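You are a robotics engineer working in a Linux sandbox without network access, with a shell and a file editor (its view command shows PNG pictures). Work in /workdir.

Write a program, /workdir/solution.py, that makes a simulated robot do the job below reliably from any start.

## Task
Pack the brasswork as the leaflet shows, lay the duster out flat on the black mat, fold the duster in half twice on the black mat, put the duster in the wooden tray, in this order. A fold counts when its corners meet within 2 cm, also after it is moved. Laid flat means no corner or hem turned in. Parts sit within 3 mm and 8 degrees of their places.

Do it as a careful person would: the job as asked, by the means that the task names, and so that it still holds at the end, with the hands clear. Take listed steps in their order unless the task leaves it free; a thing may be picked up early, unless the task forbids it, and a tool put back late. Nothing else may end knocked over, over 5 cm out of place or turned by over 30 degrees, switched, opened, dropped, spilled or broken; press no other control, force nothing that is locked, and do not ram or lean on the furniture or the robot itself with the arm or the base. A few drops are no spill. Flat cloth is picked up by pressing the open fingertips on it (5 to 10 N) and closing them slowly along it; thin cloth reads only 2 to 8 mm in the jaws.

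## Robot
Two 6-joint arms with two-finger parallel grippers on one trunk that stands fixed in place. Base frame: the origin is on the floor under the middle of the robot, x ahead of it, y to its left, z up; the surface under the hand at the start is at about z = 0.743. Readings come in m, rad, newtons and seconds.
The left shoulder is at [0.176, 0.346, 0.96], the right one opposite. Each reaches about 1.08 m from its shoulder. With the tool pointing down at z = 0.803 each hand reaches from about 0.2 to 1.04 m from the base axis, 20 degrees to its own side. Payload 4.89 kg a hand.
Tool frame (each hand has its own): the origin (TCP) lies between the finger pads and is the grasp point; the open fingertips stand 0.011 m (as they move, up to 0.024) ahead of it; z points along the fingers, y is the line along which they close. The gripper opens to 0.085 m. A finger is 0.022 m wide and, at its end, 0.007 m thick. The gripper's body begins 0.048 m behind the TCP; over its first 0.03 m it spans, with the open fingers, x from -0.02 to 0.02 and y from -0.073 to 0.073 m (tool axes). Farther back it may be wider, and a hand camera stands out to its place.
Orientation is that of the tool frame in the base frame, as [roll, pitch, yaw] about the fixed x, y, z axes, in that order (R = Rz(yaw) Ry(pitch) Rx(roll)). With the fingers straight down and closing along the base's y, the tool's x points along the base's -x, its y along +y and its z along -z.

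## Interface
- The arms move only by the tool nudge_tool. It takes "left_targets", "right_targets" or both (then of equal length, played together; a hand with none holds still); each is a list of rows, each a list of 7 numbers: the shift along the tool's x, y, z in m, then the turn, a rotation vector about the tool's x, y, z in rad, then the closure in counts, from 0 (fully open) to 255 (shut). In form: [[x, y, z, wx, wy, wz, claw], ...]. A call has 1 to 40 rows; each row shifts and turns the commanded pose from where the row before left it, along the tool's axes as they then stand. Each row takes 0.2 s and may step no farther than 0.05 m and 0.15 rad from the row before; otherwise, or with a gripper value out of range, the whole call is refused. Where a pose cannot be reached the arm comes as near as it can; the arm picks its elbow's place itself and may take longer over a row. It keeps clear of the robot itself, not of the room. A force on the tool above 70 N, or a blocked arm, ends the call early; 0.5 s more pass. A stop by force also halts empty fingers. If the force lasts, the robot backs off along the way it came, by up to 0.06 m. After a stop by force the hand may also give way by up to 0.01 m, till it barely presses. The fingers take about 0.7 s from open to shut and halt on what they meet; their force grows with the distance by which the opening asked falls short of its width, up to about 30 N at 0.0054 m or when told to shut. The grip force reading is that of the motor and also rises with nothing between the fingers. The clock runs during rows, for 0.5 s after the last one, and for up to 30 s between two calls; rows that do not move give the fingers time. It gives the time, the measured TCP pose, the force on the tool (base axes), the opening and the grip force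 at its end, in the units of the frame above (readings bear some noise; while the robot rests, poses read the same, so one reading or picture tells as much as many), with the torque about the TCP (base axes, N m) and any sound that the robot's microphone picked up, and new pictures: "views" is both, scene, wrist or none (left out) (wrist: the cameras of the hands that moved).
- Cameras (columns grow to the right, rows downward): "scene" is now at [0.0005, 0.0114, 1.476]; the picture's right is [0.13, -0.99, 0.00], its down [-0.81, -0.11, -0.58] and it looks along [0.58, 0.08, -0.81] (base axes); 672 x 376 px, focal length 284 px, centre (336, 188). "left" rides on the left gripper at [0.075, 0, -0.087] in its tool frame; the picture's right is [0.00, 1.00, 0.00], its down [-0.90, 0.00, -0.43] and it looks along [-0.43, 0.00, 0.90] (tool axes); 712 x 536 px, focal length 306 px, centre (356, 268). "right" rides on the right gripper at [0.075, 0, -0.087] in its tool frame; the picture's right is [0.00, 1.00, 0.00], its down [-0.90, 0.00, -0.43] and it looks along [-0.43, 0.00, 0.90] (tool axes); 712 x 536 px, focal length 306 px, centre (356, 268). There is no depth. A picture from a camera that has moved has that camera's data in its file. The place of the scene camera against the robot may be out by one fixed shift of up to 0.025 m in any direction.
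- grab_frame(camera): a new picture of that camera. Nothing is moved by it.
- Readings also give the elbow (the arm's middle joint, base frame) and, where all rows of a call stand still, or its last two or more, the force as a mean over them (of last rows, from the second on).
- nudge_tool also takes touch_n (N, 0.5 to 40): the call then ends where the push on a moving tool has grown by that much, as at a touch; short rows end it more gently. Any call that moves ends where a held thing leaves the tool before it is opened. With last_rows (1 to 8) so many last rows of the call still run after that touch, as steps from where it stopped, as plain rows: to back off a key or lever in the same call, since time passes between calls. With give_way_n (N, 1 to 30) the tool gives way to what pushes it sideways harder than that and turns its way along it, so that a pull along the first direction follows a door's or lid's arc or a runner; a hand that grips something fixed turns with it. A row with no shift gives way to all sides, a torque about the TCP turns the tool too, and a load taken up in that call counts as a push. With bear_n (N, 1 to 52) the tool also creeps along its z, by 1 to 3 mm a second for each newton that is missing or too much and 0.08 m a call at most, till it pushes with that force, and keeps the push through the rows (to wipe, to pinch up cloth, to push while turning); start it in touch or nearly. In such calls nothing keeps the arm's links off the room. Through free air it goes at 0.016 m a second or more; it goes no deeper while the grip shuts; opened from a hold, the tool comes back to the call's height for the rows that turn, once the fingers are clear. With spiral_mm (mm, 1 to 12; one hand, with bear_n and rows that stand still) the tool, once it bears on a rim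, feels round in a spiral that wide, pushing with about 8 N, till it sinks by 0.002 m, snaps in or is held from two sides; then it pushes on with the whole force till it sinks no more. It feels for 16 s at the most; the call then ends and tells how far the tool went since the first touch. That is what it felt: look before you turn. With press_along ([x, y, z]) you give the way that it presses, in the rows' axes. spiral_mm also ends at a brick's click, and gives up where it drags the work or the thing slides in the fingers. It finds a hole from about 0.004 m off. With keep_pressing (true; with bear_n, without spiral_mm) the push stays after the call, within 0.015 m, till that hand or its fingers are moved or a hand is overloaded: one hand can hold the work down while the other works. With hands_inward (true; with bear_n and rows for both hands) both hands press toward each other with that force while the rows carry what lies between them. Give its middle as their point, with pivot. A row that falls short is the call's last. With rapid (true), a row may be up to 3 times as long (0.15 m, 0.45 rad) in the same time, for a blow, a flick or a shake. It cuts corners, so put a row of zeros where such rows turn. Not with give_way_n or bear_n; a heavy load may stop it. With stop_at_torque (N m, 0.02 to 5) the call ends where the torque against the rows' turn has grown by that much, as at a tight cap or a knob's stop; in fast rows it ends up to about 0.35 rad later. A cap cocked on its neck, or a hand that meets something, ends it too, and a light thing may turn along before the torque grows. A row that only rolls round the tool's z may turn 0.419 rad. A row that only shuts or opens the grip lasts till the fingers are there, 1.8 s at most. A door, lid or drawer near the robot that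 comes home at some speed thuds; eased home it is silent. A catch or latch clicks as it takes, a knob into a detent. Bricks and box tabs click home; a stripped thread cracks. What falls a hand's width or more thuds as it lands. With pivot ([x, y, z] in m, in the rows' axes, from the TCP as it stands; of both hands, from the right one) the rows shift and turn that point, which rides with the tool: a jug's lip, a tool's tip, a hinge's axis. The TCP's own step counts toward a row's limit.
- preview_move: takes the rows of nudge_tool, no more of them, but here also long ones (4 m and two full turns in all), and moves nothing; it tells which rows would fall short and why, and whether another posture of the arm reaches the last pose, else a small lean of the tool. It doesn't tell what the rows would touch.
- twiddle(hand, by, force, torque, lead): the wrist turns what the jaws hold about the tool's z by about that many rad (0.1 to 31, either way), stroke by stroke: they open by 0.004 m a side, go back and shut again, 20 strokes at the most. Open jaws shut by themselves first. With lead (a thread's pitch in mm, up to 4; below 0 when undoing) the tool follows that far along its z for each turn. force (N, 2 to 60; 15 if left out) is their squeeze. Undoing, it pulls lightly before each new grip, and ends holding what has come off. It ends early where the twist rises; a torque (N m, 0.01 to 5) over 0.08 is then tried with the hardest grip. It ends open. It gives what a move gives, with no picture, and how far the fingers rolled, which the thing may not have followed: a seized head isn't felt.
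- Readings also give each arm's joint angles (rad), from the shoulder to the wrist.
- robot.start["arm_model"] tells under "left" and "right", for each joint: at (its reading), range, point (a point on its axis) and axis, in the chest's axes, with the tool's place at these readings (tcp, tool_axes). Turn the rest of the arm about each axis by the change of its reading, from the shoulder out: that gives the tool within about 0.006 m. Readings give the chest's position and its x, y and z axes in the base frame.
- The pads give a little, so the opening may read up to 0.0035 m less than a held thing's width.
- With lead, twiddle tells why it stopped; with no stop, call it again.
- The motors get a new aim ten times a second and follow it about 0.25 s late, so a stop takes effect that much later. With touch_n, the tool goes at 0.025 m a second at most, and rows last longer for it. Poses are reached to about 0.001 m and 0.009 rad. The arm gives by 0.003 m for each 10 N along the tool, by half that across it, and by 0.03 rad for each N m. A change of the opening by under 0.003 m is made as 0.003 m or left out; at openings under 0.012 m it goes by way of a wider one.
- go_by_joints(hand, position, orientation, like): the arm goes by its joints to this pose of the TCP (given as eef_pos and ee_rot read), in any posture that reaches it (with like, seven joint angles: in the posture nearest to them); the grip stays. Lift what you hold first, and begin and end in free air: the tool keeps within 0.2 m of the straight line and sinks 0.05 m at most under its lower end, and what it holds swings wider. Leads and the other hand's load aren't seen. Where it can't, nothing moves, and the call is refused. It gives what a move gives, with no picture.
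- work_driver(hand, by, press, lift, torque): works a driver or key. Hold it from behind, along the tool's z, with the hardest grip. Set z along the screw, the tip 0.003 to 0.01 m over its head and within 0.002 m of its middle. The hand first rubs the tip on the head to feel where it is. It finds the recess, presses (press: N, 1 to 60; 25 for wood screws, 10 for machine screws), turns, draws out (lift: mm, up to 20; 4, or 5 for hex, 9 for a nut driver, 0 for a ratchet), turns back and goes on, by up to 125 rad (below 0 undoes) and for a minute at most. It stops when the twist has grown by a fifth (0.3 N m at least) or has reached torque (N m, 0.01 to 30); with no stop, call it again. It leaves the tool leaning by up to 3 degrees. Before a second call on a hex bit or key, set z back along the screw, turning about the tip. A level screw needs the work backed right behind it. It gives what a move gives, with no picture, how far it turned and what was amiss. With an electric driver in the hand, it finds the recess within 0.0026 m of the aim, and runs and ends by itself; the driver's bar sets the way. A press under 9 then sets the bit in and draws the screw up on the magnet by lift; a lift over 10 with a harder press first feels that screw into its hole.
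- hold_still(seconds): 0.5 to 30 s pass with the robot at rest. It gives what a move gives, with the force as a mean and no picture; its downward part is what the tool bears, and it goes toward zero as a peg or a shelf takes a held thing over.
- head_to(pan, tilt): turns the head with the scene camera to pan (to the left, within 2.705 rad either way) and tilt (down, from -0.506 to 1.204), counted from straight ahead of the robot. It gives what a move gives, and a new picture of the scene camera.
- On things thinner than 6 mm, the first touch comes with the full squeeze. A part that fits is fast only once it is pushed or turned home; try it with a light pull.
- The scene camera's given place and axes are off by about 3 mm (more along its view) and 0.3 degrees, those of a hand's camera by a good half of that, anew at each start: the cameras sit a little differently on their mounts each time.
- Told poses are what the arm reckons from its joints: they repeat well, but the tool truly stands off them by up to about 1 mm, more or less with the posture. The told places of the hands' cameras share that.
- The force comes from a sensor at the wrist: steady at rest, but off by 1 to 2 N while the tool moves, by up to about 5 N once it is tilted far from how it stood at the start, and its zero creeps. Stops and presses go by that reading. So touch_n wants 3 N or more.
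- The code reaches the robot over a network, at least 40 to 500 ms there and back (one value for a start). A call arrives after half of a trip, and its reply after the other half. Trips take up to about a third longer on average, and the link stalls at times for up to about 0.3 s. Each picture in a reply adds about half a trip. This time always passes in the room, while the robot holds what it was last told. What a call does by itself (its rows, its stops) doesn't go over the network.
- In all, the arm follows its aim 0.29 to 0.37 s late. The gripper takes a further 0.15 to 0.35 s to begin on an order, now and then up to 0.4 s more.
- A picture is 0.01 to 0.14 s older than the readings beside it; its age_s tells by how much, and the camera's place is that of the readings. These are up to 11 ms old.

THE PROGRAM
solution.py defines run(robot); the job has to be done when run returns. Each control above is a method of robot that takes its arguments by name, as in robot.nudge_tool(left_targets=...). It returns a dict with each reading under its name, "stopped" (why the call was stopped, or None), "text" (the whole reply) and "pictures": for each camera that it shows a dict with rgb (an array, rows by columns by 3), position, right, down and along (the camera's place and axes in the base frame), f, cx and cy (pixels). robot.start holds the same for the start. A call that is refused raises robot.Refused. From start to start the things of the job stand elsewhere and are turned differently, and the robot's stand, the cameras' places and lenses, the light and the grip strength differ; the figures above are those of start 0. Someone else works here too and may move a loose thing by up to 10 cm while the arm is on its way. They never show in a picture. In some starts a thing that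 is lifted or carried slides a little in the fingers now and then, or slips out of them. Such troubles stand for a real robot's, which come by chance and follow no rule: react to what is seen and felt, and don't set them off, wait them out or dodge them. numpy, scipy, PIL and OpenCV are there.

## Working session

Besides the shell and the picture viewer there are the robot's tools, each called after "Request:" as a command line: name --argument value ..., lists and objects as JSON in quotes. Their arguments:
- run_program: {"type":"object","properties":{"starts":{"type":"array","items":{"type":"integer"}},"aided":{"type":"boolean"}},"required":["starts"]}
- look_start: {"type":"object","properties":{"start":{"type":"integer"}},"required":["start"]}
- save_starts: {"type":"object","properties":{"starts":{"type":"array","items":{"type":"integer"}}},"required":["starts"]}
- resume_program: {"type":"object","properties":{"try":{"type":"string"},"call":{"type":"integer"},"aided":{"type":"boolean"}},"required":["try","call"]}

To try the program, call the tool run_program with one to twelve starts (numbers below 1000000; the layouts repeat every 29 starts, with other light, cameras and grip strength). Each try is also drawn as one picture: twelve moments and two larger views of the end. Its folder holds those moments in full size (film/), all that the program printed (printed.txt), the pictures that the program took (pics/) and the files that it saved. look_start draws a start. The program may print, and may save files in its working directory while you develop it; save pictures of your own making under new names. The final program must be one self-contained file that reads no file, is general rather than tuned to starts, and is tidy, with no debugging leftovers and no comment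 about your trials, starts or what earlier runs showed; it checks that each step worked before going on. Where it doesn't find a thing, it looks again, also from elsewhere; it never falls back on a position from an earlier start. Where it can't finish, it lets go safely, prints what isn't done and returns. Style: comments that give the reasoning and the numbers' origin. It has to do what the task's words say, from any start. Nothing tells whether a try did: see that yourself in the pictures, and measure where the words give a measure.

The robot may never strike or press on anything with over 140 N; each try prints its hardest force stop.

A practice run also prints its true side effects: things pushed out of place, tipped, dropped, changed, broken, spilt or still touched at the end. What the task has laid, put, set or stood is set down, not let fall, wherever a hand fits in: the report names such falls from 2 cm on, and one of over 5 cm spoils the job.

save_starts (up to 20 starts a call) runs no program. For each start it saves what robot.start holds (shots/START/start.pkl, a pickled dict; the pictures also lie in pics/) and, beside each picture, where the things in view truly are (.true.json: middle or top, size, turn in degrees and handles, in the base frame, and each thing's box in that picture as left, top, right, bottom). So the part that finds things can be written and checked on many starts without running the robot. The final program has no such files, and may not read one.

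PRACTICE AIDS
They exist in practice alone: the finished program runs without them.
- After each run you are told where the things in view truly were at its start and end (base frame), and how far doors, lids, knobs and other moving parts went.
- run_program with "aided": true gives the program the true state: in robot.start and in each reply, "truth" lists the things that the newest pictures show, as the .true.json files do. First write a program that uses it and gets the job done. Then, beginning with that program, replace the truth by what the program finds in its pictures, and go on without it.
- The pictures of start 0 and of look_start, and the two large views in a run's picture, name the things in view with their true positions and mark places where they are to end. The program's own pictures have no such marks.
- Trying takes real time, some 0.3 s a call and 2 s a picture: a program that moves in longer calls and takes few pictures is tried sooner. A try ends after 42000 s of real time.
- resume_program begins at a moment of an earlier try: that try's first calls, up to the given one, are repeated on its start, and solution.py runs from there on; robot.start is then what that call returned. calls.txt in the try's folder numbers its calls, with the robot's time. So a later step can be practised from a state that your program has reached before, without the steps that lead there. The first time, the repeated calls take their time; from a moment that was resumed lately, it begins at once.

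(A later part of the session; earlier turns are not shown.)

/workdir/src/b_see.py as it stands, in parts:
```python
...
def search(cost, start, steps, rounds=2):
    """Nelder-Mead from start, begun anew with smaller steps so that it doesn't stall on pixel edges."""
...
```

```bash
cd /workdir; cat > dev/trim.py <<'E'
import sys,re,numpy as np
g=lambda l:np.array([eval(x) for x in re.findall(r'\[[-\d,]+\]',l)])
f=lambda v:'('+','.join('%d'%x for x in v)+')'
for D in sys.argv[1:]:
    L=open(D+'/log.txt').read().split('\n'); out=[]; last=None; head=''
    for l in L:
        if l.startswith('layout'): head=l
        if l.startswith('DUSTER close'):
            tag=l.split()[2]; C=g(l)
            s=f(C[2]-C[1]) if tag=='c2' else f(C[3]-C[0]) if tag=='c3' else ''.join(f(C[k]-C[0]) for k in (1,2,3))
            out.append(('\n   '+tag+' ' if tag!=last and tag!='c3' else ' | c3 ' if tag!=last else ' > ')+s); last=tag
        if l.startswith(('TAKE F','FOLD F','STOW F')) or 'Trouble' in l or 'limit' in l: out.append(' !'+(l[:10] if 'limit' not in l else re.search(r'#\d+',l).group(0)+re.search(r'at \d+ N',l).group(0)))
    print(D[9:],head,''.join(out))
E
python dev/trim.py runs/023_*; grep -E 'REFIT|FIND|CALIB' runs/023_start79/log.txt | cut -c1-170 | head -8
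```

```text
start70 layout 12 V 0 
   c2 (-4,3,1) | c3 (5,-6,10) > (3,-5,9)
   c1 (13,-12,15)(25,24,0)(-1,-12,4) > (12,2,12)(25,25,0)(-1,-12,4)
   tray (2,-29,11)(18,3,2)(-5,-29,2) > (3,-21,12)(18,3,2)(-7,-29,3) > (4,-17,11)(19,4,2)(-7,-29,2)
start71 layout 13 V 1 
   c2 (-6,3,1) > (-5,2,1) > (-4,2,1) | c3 (3,-4,8)
   c1 (16,-13,17)(12,12,2)(1,-10,2) > (5,-6,11)(10,13,6)(1,-10,2)
   tray (-1,-31,13)(9,-5,10)(-1,-25,2) > (-5,-31,13)(9,-6,10)(-2,-25,2) > (-58,-41,50)(11,5,26)(-1,-6,9)
start72 layout 14 V 2 
   c2 (-4,2,1) | c3 (3,-5,2)
   c1 (9,2,10)(5,8,2)(4,-5,2)
   tray (6,-34,9)(4,-17,3)(4,-15,2) > (2,-19,10)(3,-5,18)(3,-3,18) > (1,-5,13)(2,-1,26)(2,1,25)
start73 layout 15 V 0 
   c2 (-1,2,2) | c3 (5,-3,2) > (2,-4,3)
   c1 (-8,2,6)(-9,5,2)(5,-4,2)
   tray (-1,-10,6)(1,3,3)(7,-2,2) > (-2,-10,8)(1,4,3)(8,-2,2) > (-2,-10,8)(2,4,3)(8,-2,2)
start74 layout 16 V 1 
   c2 (-3,1,1) | c3 (7,-7,2) > (3,-6,2)
   c1 (6,-10,5)(6,4,7)(5,-6,2) > (2,-3,6)(5,11,5)(4,-1,2) > (2,1,7)(6,15,3)(4,-1,2)
   tray (5,-8,8)(7,10,7)(6,0,2) > (4,-9,8)(8,9,7)(6,-1,2) > (3,-7,7)(7,0,17)(6,0,2)
start75 layout 17 V 2 
   c2 (-4,2,1) | c3 (4,-8,5) > (3,-6,4)
   c1 (8,-11,10)(9,7,2)(1,-12,2) > (3,-7,11)(9,11,3)(1,-12,2)
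   tray (3,-30,11)(4,-3,5)(2,-16,2) > (3,-20,25)(5,0,4)(2,-9,5) > (7,-15,39)(7,3,13)(8,1,19)
start76 layout 18 V 0 
   c2 (0,2,2) | c3 (3,-8,2) > (1,-5,2)
   c1 (9,-14,19)(9,11,0)(4,-7,2) > (3,-1,19)(6,22,0)(4,-6,2) > (3,5,18)(7,25,0)(4,-5,2)
   tray (0,-28,16)(2,-6,2)(-2,-37,2) > (-2,-28,16)(2,-6,3)(-3,-37,2) > (-33,-56,0)(-5,0,1)(-4,-32,2)
start77 layout 19 V 1 
   c2 (-3,2,1) | c3 (0,-5,2)
   c1 (17,-3,7)(10,14,0)(-3,-16,1) > (1,-4,7)(5,14,0)(-4,-17,1)
   tray (-11,-41,5)(-6,-14,-1)(-4,-18,-4) > (-10,-9,-10)(-6,0,-2)(-4,-1,-14) > (-7,-4,-7)(-4,-2,1)(-4,-1,-14)
start78 layout 20 V 2  !#145at 102 N
   c2 (5,1,2) > (2,2,2) | c3 (262,-184,0) > (124,-15,56) > (-5,89,150) !TAKE False !FOLD False !TAKE False !FOLD False !TAKE False !FOLD False
start79 layout 21 V 0  !    raise  !<run_path>
start80 layout 22 V 1 
   c2 (-12,4,1) > (-7,1,3) > (-7,2,3) | c3 (4,0,2) > (2,-2,2)
   c1 (10,-5,14)(3,5,2)(4,-3,2) > (-4,-13,13)(1,6,2)(3,-3,2) > (2,0,13)(6,16,0)(6,2,2)
   tray (5,-21,14)(8,-1,3)(5,-12,2) > (3,-21,14)(8,-2,3)(4,-13,2) > (3,-17,14)(9,0,3)(4,-10,2)
start81 layout 23 V 2 
   c2 (-1,2,2) | c3 (4,-10,11) > (4,-6,13) > (2,-6,12)
   c1 (-5,-4,11)(-5,15,2)(1,-12,2)
   tray (-13,-17,10)(-8,12,7)(-3,-16,2) > (-15,-17,11)(-9,1,18)(-4,-17,1) > (-12,-8,12)(-6,0,22)(-1,-10,2)
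FIND_BLOCK carrying block [0.5686 0.4483 0.74  ] yaw -0.007 m 0.84 (err mm [-1.4  3.3  0. ] tilt 0 yaw -90.0) 
REFIT_BLOCK carrying block [0.572  0.446  0.7447] yaw -0.005 m 0.80 (err mm [2.  1.  4.7] tilt 0 yaw -90.0) 
REFIT_BLOCK carrying block [0.5652 0.4483 0.7644] yaw -0.001 m 0.70 (err mm [-4.8  3.3 24.4] tilt 0 yaw -90.0) 
REFIT_BLOCK carrying block [0.5685 0.4443 0.7437] yaw 0.004 m 0.90 (err mm [-1.5 -0.7  3.7] tilt 0 yaw -90.0) 
FIND_BLOCK carrying block [0.5683 0.4465 0.74  ] yaw -0.004 m 0.87 (err mm [-1.7  1.5  0. ] tilt 0 yaw -90.0) 
REFIT_BLOCK carrying block [0.5717 0.4464 0.7434] yaw -0.004 m 0.87 (err mm [1.7 1.4 3.4] tilt 0 yaw -90.0) 
REFIT_BLOCK carrying block [0.5658 0.4481 0.7594] yaw -0.000 m 0.75 (err mm [-4.2  3.1 19.4] tilt 0 yaw -90.0) 
REFIT_BLOCK carrying block [0.5683 0.4446 0.7436] yaw 0.006 m 0.86 (err mm [-1.7 -0.4  3.6] tilt 0 yaw -90.0) 
```

```bash
cd /workdir; ls; wc -l src/*.py dev/*.py; cat src/a_core.py
```

```text
dev
pics
runs
shots
solution.py
src
start0
   221 src/a_core.py
    81 src/b_see.py
   255 src/c_shapes.py
   250 src/d_brass.py
    60 src/e_outline.py
   407 src/f_duster.py
   147 dev/base0.py
    42 dev/cl.py
    26 dev/e1.py
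     4 dev/e2.py
    27 dev/e3.py
    17 dev/e4.py
    41 dev/e5.py
     8 dev/e6.py
    34 dev/e7.py
    14 dev/geo.py
    64 dev/harness.py
    10 dev/lay.py
    17 dev/lib.py
     7 dev/logwrap.py
    50 dev/mock.py
    13 dev/mont.py
    65 dev/p1.py
    39 dev/p2.py
    12 dev/pk.py
    11 dev/pk2.py
    12 dev/rel.py
    20 dev/sheet.py
    21 dev/stat.py
    11 dev/stat2.py
     9 dev/stat3.py
    15 dev/t.py
    21 dev/t2.py
    10 dev/t3.py
    20 dev/t4.py
    20 dev/t5.py
    12 dev/t6.py
    12 dev/t7.py
    13 dev/trim.py
  2118 total
"""Packs the brasswork, lays the duster flat on the mat, folds it twice and puts it in the tray.

Lengths are in metres in the base frame, unless a table says millimetres. Where things stand is
found in the wrist cameras' pictures; only their shapes, colours and heights are built in.
"""
from dataclasses import dataclass
from itertools import product

import cv2
import numpy as np
from scipy.optimize import minimize
from scipy.spatial.transform import Rotation

LEFT, RIGHT = "left", "right"
UP = np.array([0.0, 0.0, 1.0])
BENCH_Z = 0.740  # the bench's top
MAT_Z = 0.743    # the mat is 3 mm thick


class Trouble(Exception):
    """A step could not be done."""


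def unit(vector):
    return np.asarray(vector, float) / max(np.linalg.norm(vector), 1e-12)


def at(xy, z):
    return np.array([xy[0], xy[1], z], float)


def bearing(vector):
    return float(np.arctan2(vector[1], vector[0]))


def toward(angle):
    return np.array([np.cos(angle), np.sin(angle)])


def wrap(angle, period=2 * np.pi):
    return (angle + period / 2) % period - period / 2


def ramp(value, low, high):
    return np.clip((value - low) / (high - low), 0, 1)


def spin(yaw):
    return Rotation.from_rotvec(UP * yaw)


# ------------------------------------------------------------------------------------ the arms

FINGERS_DOWN = Rotation.from_matrix(np.diag([-1.0, 1.0, -1.0]))
FULL_GAP = 0.085
CAMERA = np.array([0.075, 0.0, -0.087])  # the wrist camera's place in the tool's frame
# From robot.start["arm_model"]: each arm swings about an upright axis, the hand hangs 0.134 m
# inward of the arm's plane, and the last joint turns 3.05 rad either way (less a margin here).
ARM_AXIS = {LEFT: np.array([0.06, 0.42]), RIGHT: np.array([0.06, -0.42])}
HAND_OFFSET = {LEFT: 0.134, RIGHT: -0.134}
SHOULDER_Z = 0.96
WRIST_RANGE = 3.0


def down(yaw=0.0, pitch=0.0):
    """Fingers down and closing along y, tipped forward by pitch, then turned by yaw."""
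    return spin(yaw) * Rotation.from_euler("y", -pitch) * FINGERS_DOWN


def heading(hand, position):
    """The yaw at which the last joint is in the middle of its range."""
    reach = np.asarray(position)[:2] - ARM_AXIS[hand]
    return bearing(reach) + np.arcsin(HAND_OFFSET[hand] / max(np.linalg.norm(reach), 0.15))


def reachable_yaw(hand, position, yaw):
    middle = heading(hand, position)
    return middle + np.clip(wrap(yaw - middle), -WRIST_RANGE, WRIST_RANGE)


def spare_reach(hand, position, rotation):
    """How far the arm is from its limits. Upper arm and forearm are 0.816 m together; from their
    end a 0.1 m link leads to the tool's axis, 0.242 m behind the TCP. With that wrist nearer than
    0.285 m to the arm's axis, a low hand folds the arm against the robot's body."""
    pointing = rotation.apply(UP)
    wrist = position - 0.242 * pointing
    forward = at(toward(heading(hand, wrist)), 0)
    end = wrist - 0.1 * unit(np.cross(pointing, np.cross(UP, forward))) - at(ARM_AXIS[hand], SHOULDER_Z)
    return min(0.816 - np.hypot(end @ forward, end[2]), np.linalg.norm(wrist[:2] - ARM_AXIS[hand]) - 0.285)


def tip_length(gap):
    """How far the fingertips stand ahead of the TCP: they swing on arcs, 11 mm open to 24 shut."""
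    return float(np.interp(gap, [0.0, 0.03, 0.05, 0.07, FULL_GAP], [0.0245, 0.024, 0.022, 0.017, 0.011]))


def closure(gap):
    return float(np.clip(255 * (1 - gap / FULL_GAP), 0, 255))


def between(hand, start, end, step, turn_step):
    """Poses from start to end, one for each row, turning the way that the last joint allows."""
    yaws, leans = [], []
    for position, rotation in (start, end):
        turn = rotation * FINGERS_DOWN.inv()
        middle = heading(hand, position)
        yaws.append(middle + wrap(2 * np.arctan2(*turn.as_quat()[2:]) - middle))
        leans.append(spin(-yaws[-1]) * turn)
    tip = (leans[0].inv() * leans[1]).as_rotvec()
    angle = abs(yaws[1] - yaws[0]) + np.linalg.norm(tip)
    rows = max(np.linalg.norm(end[0] - start[0]) / step, angle / turn_step)

    def pose(share):
        return (start[0] + share * (end[0] - start[0]),
                spin(yaws[0] + share * (yaws[1] - yaws[0])) * leans[0]
                * Rotation.from_rotvec(share * tip) * FINGERS_DOWN)
    return pose, max(1, int(np.ceil(rows)))


class Arms:
    """Moves the hands to poses of the base frame and keeps the newest readings."""

    def __init__(self, robot):
        self.robot = robot
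        self.state = dict(robot.start)
        self.claw = {hand: closure(self.gap(hand)) for hand in (LEFT, RIGHT)}
        self.camera_error = {hand: np.zeros(3) for hand in (LEFT, RIGHT)}

    def position(self, hand):
        return np.array(self.state[hand + "_eef_pos"])

    def rotation(self, hand):
        return Rotation.from_euler("xyz", self.state[hand + "_ee_rot"])

    def gap(self, hand):
        return self.state[hand + "_finger_gap"]

    def send(self, rows, **options):
        """Plays {hand: rows}; returns why that was stopped, or None."""
        count = len(next(iter(rows.values())))
        for first in range(0, count, 40):
            targets = {hand + "_targets": [[float(v) for v in row] for row in own[first:first + 40]]
                       for hand, own in rows.items()}
            self.state.update(self.robot.nudge_tool(**targets, **options))
            if self.state["stopped"]:
                break
        return self.state["stopped"]

    def rows(self, routes, step, turn_step=0.14):
        """Rows for {hand: [(position, rotation or None), ...]}; the hands pass their poses together.
        A row may shift 0.05 m and turn 0.15 rad."""
        last = {hand: (self.position(hand), self.rotation(hand)) for hand in routes}
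        rows = {hand: [] for hand in routes}
        for poses in zip(*routes.values()):
            legs = {hand: between(hand, last[hand], (np.asarray(p, float), last[hand][1] if r is None else r),
                                  step, turn_step)
                    for hand, (p, r) in zip(routes, poses)}
            count = max(own for _, own in legs.values())
            for hand, (pose, _) in legs.items():
                for index in range(1, count + 1):
                    (p0, r0), last[hand] = last[hand], pose(index / count)
                    shift, turn = r0.inv().apply(last[hand][0] - p0), r0.inv() * last[hand][1]
                    rows[hand].append([*shift, *turn.as_rotvec(), self.claw[hand]])
        return rows

    def move(self, routes, step=0.045, rest=0, **options):
        """Follows the routes, then rests for so many rows; returns what went amiss, or None."""
        rows = self.rows(routes, step)
        for hand in rows:
            rows[hand] += [[0] * 6 + [self.claw[hand]]] * rest
        stopped = self.send(rows, **options)
        # A row out of reach ends the call without a stop; under bear_n the height is the robot's affair.
        axes = 2 if "bear_n" in options else 3
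        short = any(np.linalg.norm((self.position(hand) - route[-1][0])[:axes]) > 0.008
                    for hand, route in routes.items())
        return stopped or ("out of reach" if short else None)

    def can(self, routes):
        """Whether the arms could follow these routes to their ends."""
        targets = {hand + "_targets": [[float(v) for v in row] for row in own]
                   for hand, own in self.rows(routes, 0.2, 0.45).items()}
        return "fall short" not in self.robot.preview_move(**targets)["text"]

    def go(self, hand, position, rotation=None, **options):
        return self.move({hand: [(position, rotation)]}, **options)

    def shift(self, offsets, **options):
        return self.move({hand: [(self.position(hand) + offset, None)] for hand, offset in offsets.items()}, **options)

    def travel(self, hand, position, rotation, height, **options):
        """Up to the given height, across, and down to the pose."""
        here = self.position(hand)
        route = [(at(here, height), None)] if here[2] < height - 0.003 else []
        route.append((at(position, max(height, position[2])), rotation))
        if position[2] < height:
            route.append((position, rotation))
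        return self.move({hand: route}, **options)

    def withdraw(self, goals, height):
        """Up to the given height and on to {hand: pose}. Where a hand is hemmed in by the other arm
        or by the body, it first steps to its own side or forward."""
        for forward, aside in ((0, 0), (0, 0.05), (0.06, 0), (0.06, 0.1), (-0.05, 0.05)):
            routes = {}
            for hand, goal in goals.items():
                first = self.position(hand) + [forward, aside * np.sign(ARM_AXIS[hand][1]), 0.02 * bool(forward or aside)]
                routes[hand] = [(first, None), (at(first, max(first[2], height)), None), goal]
            if self.can(routes):
                return self.move(routes, rest=2)
        return "out of reach"

    def grip(self, hands, gap, rows=1, **options):
        """Sets the opening; over several rows it changes evenly."""
        plan = {hand: [[0] * 6 + [claw] for claw in np.linspace(self.claw[hand], closure(gap), rows + 1)[1:]]
                for hand in hands}
        self.claw.update({hand: closure(gap) for hand in hands})
        return self.send(plan, **options)

    def look(self, hand):
        picture = self.robot.grab_frame(camera=hand)["pictures"][hand]
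        return View(picture, self.rotation(hand).apply(self.camera_error[hand]))
```

```bash
cd /workdir; cat src/f_duster.py
```

```text
# ----------------------------------------------------------------------- handling the duster

PRESS_N = 7        # within the 5 to 10 N at which the fingertips hold cloth
OVER_Z = 0.84      # with the TCP this high the fingertips pass over the tray and a rumpled duster
LAYER = 0.0017     # what a layer of cloth measures under a fingertip
STILL = [0] * 6
INNER, OUTER = 1, -1
P = dict(release=0.035, arc=0.085, short=(0.003, 0.0), carry=0.11, high=0.006, tab=(0.035, 0.043, 0.055), force=12, iron=7, slidegap=0.012, along=(0.07, 0.06),
         right=0.018, eased={1: 0.013, 2: 0.025, 4: 0.016}, extra={1: 0, 2: 0.001, 4: 0}, drag=4, inset=0.028)


def fingertip(rotation, gap, side):
    """From the TCP to the lowest corner of one pad's end; side is -1 or 1 along the tool's y."""
    low = np.clip(-rotation.apply([1, 0, 0])[2] / 0.1, -1, 1)
    return rotation.apply([0.011 * low, side * gap / 2, tip_length(gap)])


@dataclass
class Hold:
    """A hand's hold on an edge: one finger pins the cloth, and the other sweeps the edge up to it."""
    hand: str
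    pin: np.ndarray     # where the inner finger stands
    inward: np.ndarray  # from the edge into the cloth
    pitch: float        # keeps two hands' wrists apart

    def pose(self, tip, gap, lean, finger=INNER):
        """The tool's pose with this finger's tip at tip and the wrist leaning inward by lean."""
        middle = heading(self.hand, self.pin)
        yaw = middle + wrap(bearing(self.inward) + np.pi / 2 - middle, np.pi)
        rotation = Rotation.from_rotvec(np.cross(UP, at(self.inward, 0)) * lean) * down(yaw, self.pitch)
        side = finger * np.sign(rotation.apply([0, 1, 0])[:2] @ self.inward)
        return at(tip - rotation.apply([0, side * gap / 2, tip_length(gap)]), tip[2] - fingertip(rotation, gap, side)[2]), rotation


class Duster:
    """Both hands lay the duster on the mat and fold it; the right one takes it to the tray."""

    def __init__(self, arms):
        self.arms = arms
        self.mat = None
        self.tray = None

    # Looking

    def parked(self, hand):
        side = 0.40 if hand == LEFT else -0.44
        return at([max(self.mat.foot[0] - 0.05, 0.5), self.mat.foot[1] + side], 1.0), down()

    def stand(self, hand, position, rotation):
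        """Brings the open hand to this pose and the other one out of its way; returns whether it could."""
        goals = {own: (position, rotation) if own == hand else self.parked(own)
                 for own in ((LEFT, RIGHT) if self.mat else (hand,))}
        self.arms.claw[hand] = 0
        return self.arms.withdraw(goals, CLEAR_Z) is None

    def look_at(self, hand, xy, half):
        """A picture that takes in half on either side of xy along x."""
        for pitch in (0.15, -0.1, -0.3):  # the later ones keep the arm farther from the body
            # Over the fingers, an upright hand's camera sees from 0.27 rad behind to 0.58 ahead of straight down.
            near, far = np.tan(pitch + np.array([-0.27, 0.58]))
            rotation = down(0, pitch)
            position = at(xy, CLOTH_Z) + half / (far - near) * np.array([-near - far, 0, 2.04]) - rotation.apply(CAMERA)
            while spare_reach(hand, position, rotation) < 0.015 and np.linalg.norm(position[:2] - ARM_AXIS[hand]) > 0.6:
                position += [-0.003, 0.01 * np.sign(ARM_AXIS[hand][1] - position[1]), 0]
            if spare_reach(hand, position, rotation) > 0.015 and self.stand(hand, position, rotation):
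                break
        return self.arms.look(hand)

    def look_close(self, xy, outward):
        """A close picture of a corner from outside it, from where each layer's edge shows as a dark line."""
        for pitch, hand in product((0.1, -0.15), (LEFT, RIGHT) if xy[1] > self.mat.foot[1] - 0.27 else (RIGHT,)):
            position, rotation = at(xy - 0.01 * outward, MAT_Z + 0.065), down(bearing(-outward), pitch)
            if spare_reach(hand, position, rotation) > 0.03 and self.stand(hand, position, rotation):
                return self.arms.look(hand)
        raise Trouble("no hand gets over the duster's corner")

    def locate(self, hand, kind, half, places):
        """Finds the mat or the tray from one of these places, and measures it from where all of it shows."""
        yaws = np.radians(np.arange(-40, 41, 5))
        for xy in places:
            for _ in range(2):
                view = self.look_at(hand, xy, half[0] + 0.04)
                thing = find_flat(view, kind, yaws)
                if thing is None:
                    break
                if thing.match > 0.6 and view.shows(thing.foot + thing.rotation.apply(np.c_[SQUARE * (half + 0.01), np.zeros(4)])):
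                    return thing
                xy = thing.foot
        raise Trouble(f"the {kind.name} is not to be seen")

    def see(self, xy, half):
        """The duster's whole outline, looked for round xy first."""
        places = [self.mat.foot[:2] + offset for offset in ([0, 0], [0.2, -0.4], [0, -0.4], [0.2, 0])]
        for _ in range(7):
            hand = LEFT if xy[1] > self.mat.foot[1] - 0.12 else RIGHT
            outline = Outline(self.look_at(hand, xy, half))
            found = outline.area > 0.1 * SIDE ** 2
            if found and outline.whole:
                return outline
            if not found and not places:
                break
            xy, half = outline.centre if found else places.pop(0), min(half + 0.04, 0.28)
        raise Trouble("the duster is not to be seen")

    # Sliding it with shut fingertips

    def has_room(self, hand, position, rotation):
        """In reach, and with the gripper's knuckles clear of the leaflet behind the mat's left part."""
        knuckles = position - 0.08 * rotation.apply(UP) - self.mat.foot
        return spare_reach(hand, position, rotation) > 0.012 and (knuckles[0] < 0.19 or knuckles[1] < 0.035)

    def leanings(self, tracks, z):
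        """Ways to hold shut fingers along {hand: points}, the best first: (tilt, {hand: poses}).
        Upright or leading fingertips chatter, so the wrist leans ahead as far as the reach allows."""
        ways = []
        for tilt in (0.45, 0.6, 0.3):
            choices = []
            for hand, track in tracks.items():
                choices.append([])
                for yaw in heading(hand, track[0]) + np.linspace(-2.5, 2.5, 13):
                    rotation = down(yaw, tilt)
                    poses = [(at(xy, z) - fingertip(rotation, 0.0, 0), rotation) for xy in track]
                    if all(self.has_room(hand, *pose) for pose in poses):
                        wrists = np.array([position - 0.242 * rotation.apply(UP) for position, _ in poses])
                        leading = max(toward(yaw) @ unit(track[-1] - track[0]), -0.6)
                        choices[-1].append((leading + 0.1 * abs(yaw - heading(hand, track[0])), wrists, poses))
            for own in product(*choices):
                apart = np.linalg.norm(own[0][1] - own[-1][1], axis=1).min() if len(own) > 1 else 1.0
                cost = sum(choice[0] for choice in own) + 2 * abs(tilt - 0.48) + 20 * max(0.27 - apart, 0)
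                ways.append((cost, tilt, {hand: choice[2] for hand, choice in zip(tracks, own)}))
        return [way[1:] for way in sorted(ways, key=lambda way: way[0])]

    def slide(self, tracks, layers=1, force=PRESS_N, step=0.02):
        """Presses each hand's fingertips on the cloth and draws them along {hand: points}.
        Returns False if the arms can't get there."""
        arms = self.arms
        aside = {hand: self.parked(hand) for hand in (LEFT, RIGHT) if hand not in tracks}
        if aside:
            arms.withdraw(aside, CLEAR_Z)
        for tilt, poses in self.leanings(tracks, MAT_Z + layers * LAYER)[:24:3]:
            over = {hand: [(at(own[0][0], OVER_Z), own[0][1]), (own[0][0] + 0.008 * UP, None)] for hand, own in poses.items()}
            if arms.can({hand: over[hand] + own + [(at(own[-1][0], OVER_Z), None)] for hand, own in poses.items()}):
                break
        else:
            return False
        arms.claw.update({hand: closure(P['slidegap']) for hand in tracks})
        # The last millimetres slowly: the arm's mass makes a hard knock of a quick touch.
        if not arms.move(over) and not arms.move({hand: own[:1] for hand, own in poses.items()}, step=0.002):
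            bear = dict(bear_n=force, press_along=[float(v) for v in down(0, tilt).inv().apply(-UP)])
            arms.send({hand: [STILL + [arms.claw[hand]]] * 3 for hand in tracks}, **bear)
            arms.move({hand: [(at(position, arms.position(hand)[2]), None) for position, _ in own[1:]]
                       for hand, own in poses.items()}, step=step, **bear)
        arms.move({hand: [(at(arms.position(hand), OVER_Z), None)] for hand in tracks})
        return True

    def next_leg(self, outline, goal):
        """Where the duster goes next, and its leading corners (for the left hand and for the right).
        Cloth slides off the tray's rim but crumples against it. So it goes straight to the left
        till it is past the tray, then forward between the tray and the leaflet."""
        tray_back, tray_side = self.tray.foot[:2] + turned(SQUARE * TRAY_HALF, self.tray.yaw).max(0)
        lane = max(tray_side + 0.005 + SIDE / 2, self.mat.foot[1] - 0.11)
        edges = [[NEAR_LEFT, FAR_LEFT], [NEAR_LEFT, NEAR_RIGHT], [FAR_LEFT, FAR_RIGHT], [NEAR_RIGHT, FAR_RIGHT]]
        if outline.corners[NEAR_RIGHT, 1] < tray_side - 0.015:
            near = outline.corners[edges[1], 0]
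            return np.array([np.clip(tray_back + 0.03, near.mean(), near.max()) + SIDE / 2, lane]), edges[0]
        if outline.centre[0] > goal[0] + 0.05:
            return np.array([goal[0], max(lane, min(outline.centre[1], goal[1]))]), edges[1]
        return goal, max(edges, key=lambda edge: DIAGONALS[edge].sum(0) @ (goal - outline.centre))

    def tow(self, outline, goal, edge):
        """Draws the duster toward goal by this edge, for as far as the fingers can go at once.
        Returns where its middle should then be."""
        shares = np.linspace(0, 1, 41)
        length = np.linalg.norm(goal - outline.centre) + abs(outline.yaw) * SIDE / 2

        def way(point):  # it is turned square over the first two thirds of the way
            offset = np.exp(-1j * outline.yaw * np.minimum(1.5 * shares, 1)) * complex(*(point - outline.centre))
            return outline.centre + np.outer(shares, goal - outline.centre) + np.c_[offset.real, offset.imag]

        def free(hand, track):
            # A pressing finger jams against the mat's 3 mm edge, so one that starts beside it stays there.
            beside = beyond(self.mat, MAT_HALF, track)
            return (((beside[0] < -0.008) | (beside > 0.02)) & (beyond(self.tray, TRAY_HALF, track) > 0.03)
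                    & (np.linalg.norm(track - ARM_AXIS[hand], axis=1) < 1.02))
        start, end = outline.corners[edge]
        outward = unit(start + end - 2 * outline.centre)
        spots = [(along, abs(inset - 0.025), outline.edge(start + along / SIDE * (end - start), outward) - inset * outward)
                 for along, inset in product(np.arange(0.025, SIDE - 0.02, 0.015), (0.014, 0.028))]
        choices = {LEFT: [], RIGHT: []}
        for (along, cost, spot), hand in product(spots, choices):
            share = shares[max(np.argmin(np.r_[free(hand, way(spot)), False]) - 1, 0)]
            # A leading corner that overhangs its finger by much catches on the mat and rolls under.
            if share * length > min(0.06, 0.7 * length) and (hand == RIGHT or along < 0.06):
                choices[hand].append((share, along, cost, way(spot)))
        # Two fingers near the corners keep the edge taut. One alone serves for a short way only.
        plans = [(min(left[0], right[0]), {LEFT: left, RIGHT: right}, left[1] + SIDE - right[1] + left[2] + right[2])
                 for left, right in product(*choices.values()) if right[1] - left[1] > 0.11]
        plans += [(min(left[0], 0.09 / length), {LEFT: left}, left[1] + left[2]) for left in choices[LEFT]]
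        plans.sort(key=lambda plan: 1.2 * plan[2] - plan[0] * (length + 0.1))
        for count in (2, 1):
            for share, hands, _ in [plan for plan in plans if len(plan[1]) == count][:41:8]:
                stops = np.linspace(0, 40 * share, 4).round().astype(int)
                if self.slide({hand: own[3][stops] for hand, own in hands.items()}):
                    return way(outline.centre)[stops[-1]]
        # No finger gets at the first corner. Drawn along its other diagonal, the duster lets it trail
        # out; drawn from nearer the edge's middle, it also turns toward square.
        shift = (0.07 + max(beyond(self.mat, MAT_HALF, start), 0) / 2) * unit(end - outline.centre)
        wanted = SIDE * np.clip(0.8 - outline.yaw, 0.5, 0.8)
        for _, _, spot in sorted(spots[1::2], key=lambda spot: abs(spot[0] - wanted)):
            track = spot + np.outer(shares, shift)
            if free(RIGHT, track).all() and self.slide({RIGHT: track[::20]}):
                return outline.centre + shift
        raise Trouble("the duster lies where the hands can't draw it")

    @staticmethod
    def short_corner(outline):
        """The corner that is out of square with the other three, and the way to its proper place."""
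        corners, ideal = outline.corners, DIAGONALS * SIDE / 2
        places = []
        for k in range(4):
            rest = np.arange(4) != k
            a, b = ideal[rest] - ideal[rest].mean(0), corners[rest] - corners[rest].mean(0)
            angle = np.arctan2((a[:, 0] * b[:, 1] - a[:, 1] * b[:, 0]).sum(), (a * b).sum())
            place = corners[rest].mean(0) + turned(ideal[k] - ideal[rest].mean(0), angle)
            places.append((np.linalg.norm(turned(a, angle) - b), k, place - corners[k]))
        return min(places, key=lambda place: place[0])[1:]

    @staticmethod
    def flat(outline):
        """A hem or corner turned in, or a pleat, shortens a side and takes from the area."""
        sides = np.linalg.norm(outline.corners - np.roll(outline.corners, 1, 0), axis=1)
        return sides.min() > SIDE - 0.014 and outline.area > 0.965 * SIDE ** 2

    def lay_flat(self, xy):
        # To the right of the mat's middle, the duster and the hands keep away from the leaflet.
        goal = self.mat.foot[:2] + [-0.006, -0.04]
        repairs = 0
        for _ in range(12):
            outline = self.see(xy, 0.25)
            xy = outline.centre
            if beyond(self.mat, MAT_HALF, outline.points).max() > 0.003 or abs(goal - xy)[1] > 0.03:
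                xy = self.tow(outline, *self.next_leg(outline, goal))
            elif self.flat(outline):
                return outline
            else:
                index, missing = self.short_corner(outline)
                start = outline.corners[index] - 0.025 * unit(outline.corners[index] - xy)
                self.slide({LEFT if index in (NEAR_LEFT, FAR_LEFT) else RIGHT: [start, start + missing * (-1.5 if repairs == 1 else 1)]}, step=0.01)
                repairs += 1
        raise Trouble("the duster would not lie flat on the mat")

    # Taking it by an edge

    def load_share(self, hold):
        """Where the hand bears on the cloth: -1 on its outer finger alone, 1 on its inner one."""
        force, torque = (np.array(self.arms.state[hold.hand + name]) for name in ("_contact_force", "_wrist_torque"))
        inward, gap = at(hold.inward, 0), self.arms.gap(hold.hand)
        return -(torque @ np.cross(UP, inward) + tip_length(gap) * force @ inward) / max(force[2], 3) / (gap / 2 + 0.003)

    def take(self, hold, layers, tab):
        """Gathers the edge into the jaws; returns whether they have cloth."""
        arms, hand = self.arms, hold.hand
        # The outer finger starts beyond the cloth, but on the mat: it would jam against the mat's edge.
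        span = tab + np.clip(-beyond(self.mat, MAT_HALF, hold.pin - tab * hold.inward) - 0.004, 0.003, 0.009)

        def pose(gap, drop):  # the outer finger stands lower by the cloth's thickness, to catch every layer
            return hold.pose(at(hold.pin, MAT_Z + drop), gap, -min(drop / (gap + 0.007), 0.25))

        def bear(gaps, drop):
            steps = [(arms.position(hand), arms.rotation(hand))] + [pose(gap, drop) for gap in gaps]
            rows = [[*r0.inv().apply((p1 - p0) * [1, 1, 0]), *(r0.inv() * r1).as_rotvec().clip(-0.08, 0.08), closure(gap)]
                    for (p0, r0), (p1, r1), gap in zip(steps, steps[1:], gaps)]
            arms.claw[hand] = closure(gaps[-1])
            return "force" not in (arms.send({hand: rows}, bear_n=P['force']) or "")
        drop = layers * LAYER
        position, rotation = pose(span, drop)
        arms.claw[hand] = closure(span)
        if arms.move({hand: [(at(position, OVER_Z), rotation), (position + 0.02 * UP, None), (position + 0.002 * UP, None)]}):
            return False
        if not bear([span] * 7, drop):
            return False
        for change in (0.001, 0.001, 0.0007, 0.0005):
            share = self.load_share(hold)
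            if abs(share) < 0.4:
                break
            drop += change * np.sign(share)
            bear([span] * 3, drop)
        # In short calls: the tips swing forward as they shut, and the push is set anew with each call.
        eased = P['eased'][layers]
        gaps = np.linspace(span, eased, int(np.ceil((span - eased) / 0.0045)) + 1)[1:]
        if not all(bear(part, drop) for part in np.array_split(gaps, int(np.ceil(len(gaps) / 6)))):
            return False
        # The push is eased for the last stretch, where the pads would otherwise jam the cloth on the mat.
        arms.shift({hand: (0.0002 * P['force'] + P['extra'][layers]) * UP})
        back = arms.rotation(hand).inv()
        rows = [[*back.apply(at(hold.inward, 0) * (eased - 0.006) / 8 + 0.0001 * UP), 0, 0, 0, closure(gap)] for gap in np.linspace(eased, 0.0, 5)[1:]]
        arms.claw[hand] = closure(0.0)
        return "force" not in (arms.send({hand: rows + [STILL + [255]] * 2}) or "") and self.holding([hold])

    def holding(self, holds):
        return all(self.arms.gap(hold.hand) > 0.0008 for hold in holds)

    def let_go(self, holds):
        hands = [hold.hand for hold in holds]
        self.arms.grip(hands, 0.035, rows=2)
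        self.arms.move({hand: [(at(self.arms.position(hand), OVER_Z), None)] for hand in hands}, step=0.03)

    def release(self, holds, tips, tab, level):
        """Opens away from the outer finger, which then unrolls the gathered edge and presses it flat."""
        arms = self.arms
        gap = P['release']
        arms.claw.update({hold.hand: closure(gap) for hold in holds})
        arms.move({hold.hand: [hold.pose(tip, gap, 0.0, OUTER)] for hold, tip in zip(holds, tips)}, step=0.006, rest=2)
        arms.move({hold.hand: [hold.pose(at(tip[:2] + way * hold.inward, level + 0.003), gap, -0.1, OUTER) for way in (0, tab + 0.002)]
                   for hold, tip in zip(holds, tips)}, step=0.008)
        arms.send({hold.hand: [STILL + [closure(gap)]] * 7 for hold in holds}, bear_n=P['iron'])
        arms.shift({hold.hand: 0.06 * UP for hold in holds}, step=0.03)

    def put_back(self, holds):
        """Lays a held edge down where it was taken; it springs nearly flat as the outer finger opens."""
        arms = self.arms
        arms.move({hold.hand: [hold.pose(at(hold.pin, MAT_Z + 0.009), 0.0, 0.0)] for hold in holds}, step=0.015)
        arms.claw.update({hold.hand: closure(0.04) for hold in holds})
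        arms.move({hold.hand: [hold.pose(at(hold.pin, MAT_Z + 0.009), 0.04, 0.0)] for hold in holds}, step=0.006, rest=2)
        arms.move({hold.hand: [(at(arms.position(hold.hand), OVER_Z), None)] for hold in holds}, step=0.03)

    def left_behind(self, hold, corner, along):
        """Whether cloth still lies within 45 mm of where this corner's edge was: a layer was missed."""
        view = self.arms.look(hold.hand)
        deep, aside = np.meshgrid(np.arange(0, 0.045, 0.002), np.arange(0, 0.12, 0.002))
        points = corner + deep[..., None] * hold.inward + aside[..., None] * along
        return view.sample(view.yellow, np.dstack([points, np.full(deep.shape, CLOTH_Z)])).sum() > 20

    def peek(self, holds, tag):
        pass

    def fold(self, outline, pairs, layers):
        """Carries two corners over to two others: {hand: (from, to)}."""
        arms = self.arms
        holds, ends = [], []
        tab = P['tab'][layers - 1]
        (a, a2), (b, b2) = (outline.corners[list(pair)] for pair in pairs.values())
        inward = unit(a2 + b2 - a - b)
        close = layers == 2
        for hand, corner, other, target, other_target in zip(pairs, (a, b), (b, a), (a2, b2), (b2, a2)):
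            along = P['along'][layers - 1] if hand == RIGHT or not close else 0.025
            pin = outline.edge(corner + along * unit(other - corner), -inward) + tab * inward
            holds.append(Hold(hand, pin, inward, 0.0))
            ends.append(target + along * unit(other_target - target) - inward * ((pin - corner) @ inward + P['short'][layers - 1]))
        for count, hold in enumerate(holds):
            if close and count == 0:
                arms.withdraw({LEFT: self.parked(LEFT)}, CLEAR_Z)
            if not self.take(hold, layers, tab):
                self.put_back(holds[:count + 1])
                return False
            if close and count == 0:
                hold.pitch = 0.52
                arms.move({hold.hand: [hold.pose(at(hold.pin, MAT_Z + 0.008), 0.0, -0.25)]}, step=0.01)
        self.peek(holds, 'taken')
        level = MAT_Z + 0.004 * layers
        low = level + P['high']
        if close:
            holds[0].pitch, holds[1].pitch = 0.32, -0.26

        def route(hold, end):
            return [hold.pose(at(hold.pin + share * (end - hold.pin), MAT_Z + share * (low - MAT_Z) + 0.005 * (share < 1) + P['arc'] * np.sin(np.pi * share)), 0.0,
                              -0.25 * (1 - share)) for share in np.linspace(0, 1, 9)[1:]]
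        routes = {hold.hand: route(hold, end) for hold, end in zip(holds, ends)}
        arms.move({hand: own[:2] for hand, own in routes.items()}, step=0.018)
        if not self.holding(holds) or (close and self.left_behind(holds[0], a, unit(b - a))):
            arms.move({hand: own[:1] for hand, own in routes.items()}, step=0.018)
            self.put_back(holds)
            return False
        arms.move({hand: own[2:] for hand, own in routes.items()}, step=0.018)
        self.peek(holds, 'carried')
        self.release(holds, [at(end, low) for end in ends], tab, level)
        return True

    def drag(self, corner, outward, way, layers):
        """Draws the top layer's corner this way with a light touch; the layers under it stay."""
        spot = corner - 1.41 * P['inset'] * outward
        hands = (LEFT, RIGHT) if corner[1] > self.mat.foot[1] else (RIGHT, LEFT)
        return any(self.slide({hand: [spot, spot + way]}, layers, force=P['drag'], step=0.005) for hand in hands)

    def stow(self, outline):
        """Draws the folded duster by its thick edge over the rim and lays it in the middle of the tray."""
        arms = self.arms
        tab = P['tab'][2]
        middle = outline.corners[[NEAR_RIGHT, FAR_RIGHT]].mean(0)
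        inward = unit(outline.centre - middle)
        hold = Hold(RIGHT, outline.edge(middle, -inward) + tab * inward, inward, 0.0)
        arms.withdraw({LEFT: self.parked(LEFT)}, CLEAR_Z)
        if not self.take(hold, 4, tab):
            self.put_back([hold])
            return False
        back = toward(np.pi / 2 + wrap(self.tray.yaw, np.pi / 2))
        end = self.tray.foot[:2] - back * (SIDE / 4 - tab + P['right'])
        there = Hold(RIGHT, end, back, 0.0)
        height = P['carry']
        tip = at(end, CLOTH_Z + 0.015)
        arms.move({RIGHT: [hold.pose(at(hold.pin - height * inward, CLOTH_Z + height), 0.0, -0.3),
                           there.pose(at(end + height * back, CLOTH_Z + height), 0.0, -0.1), there.pose(tip, 0.0, 0.0)]}, step=0.018)
        held = self.holding([hold])
        self.let_go([there])
        return held
```

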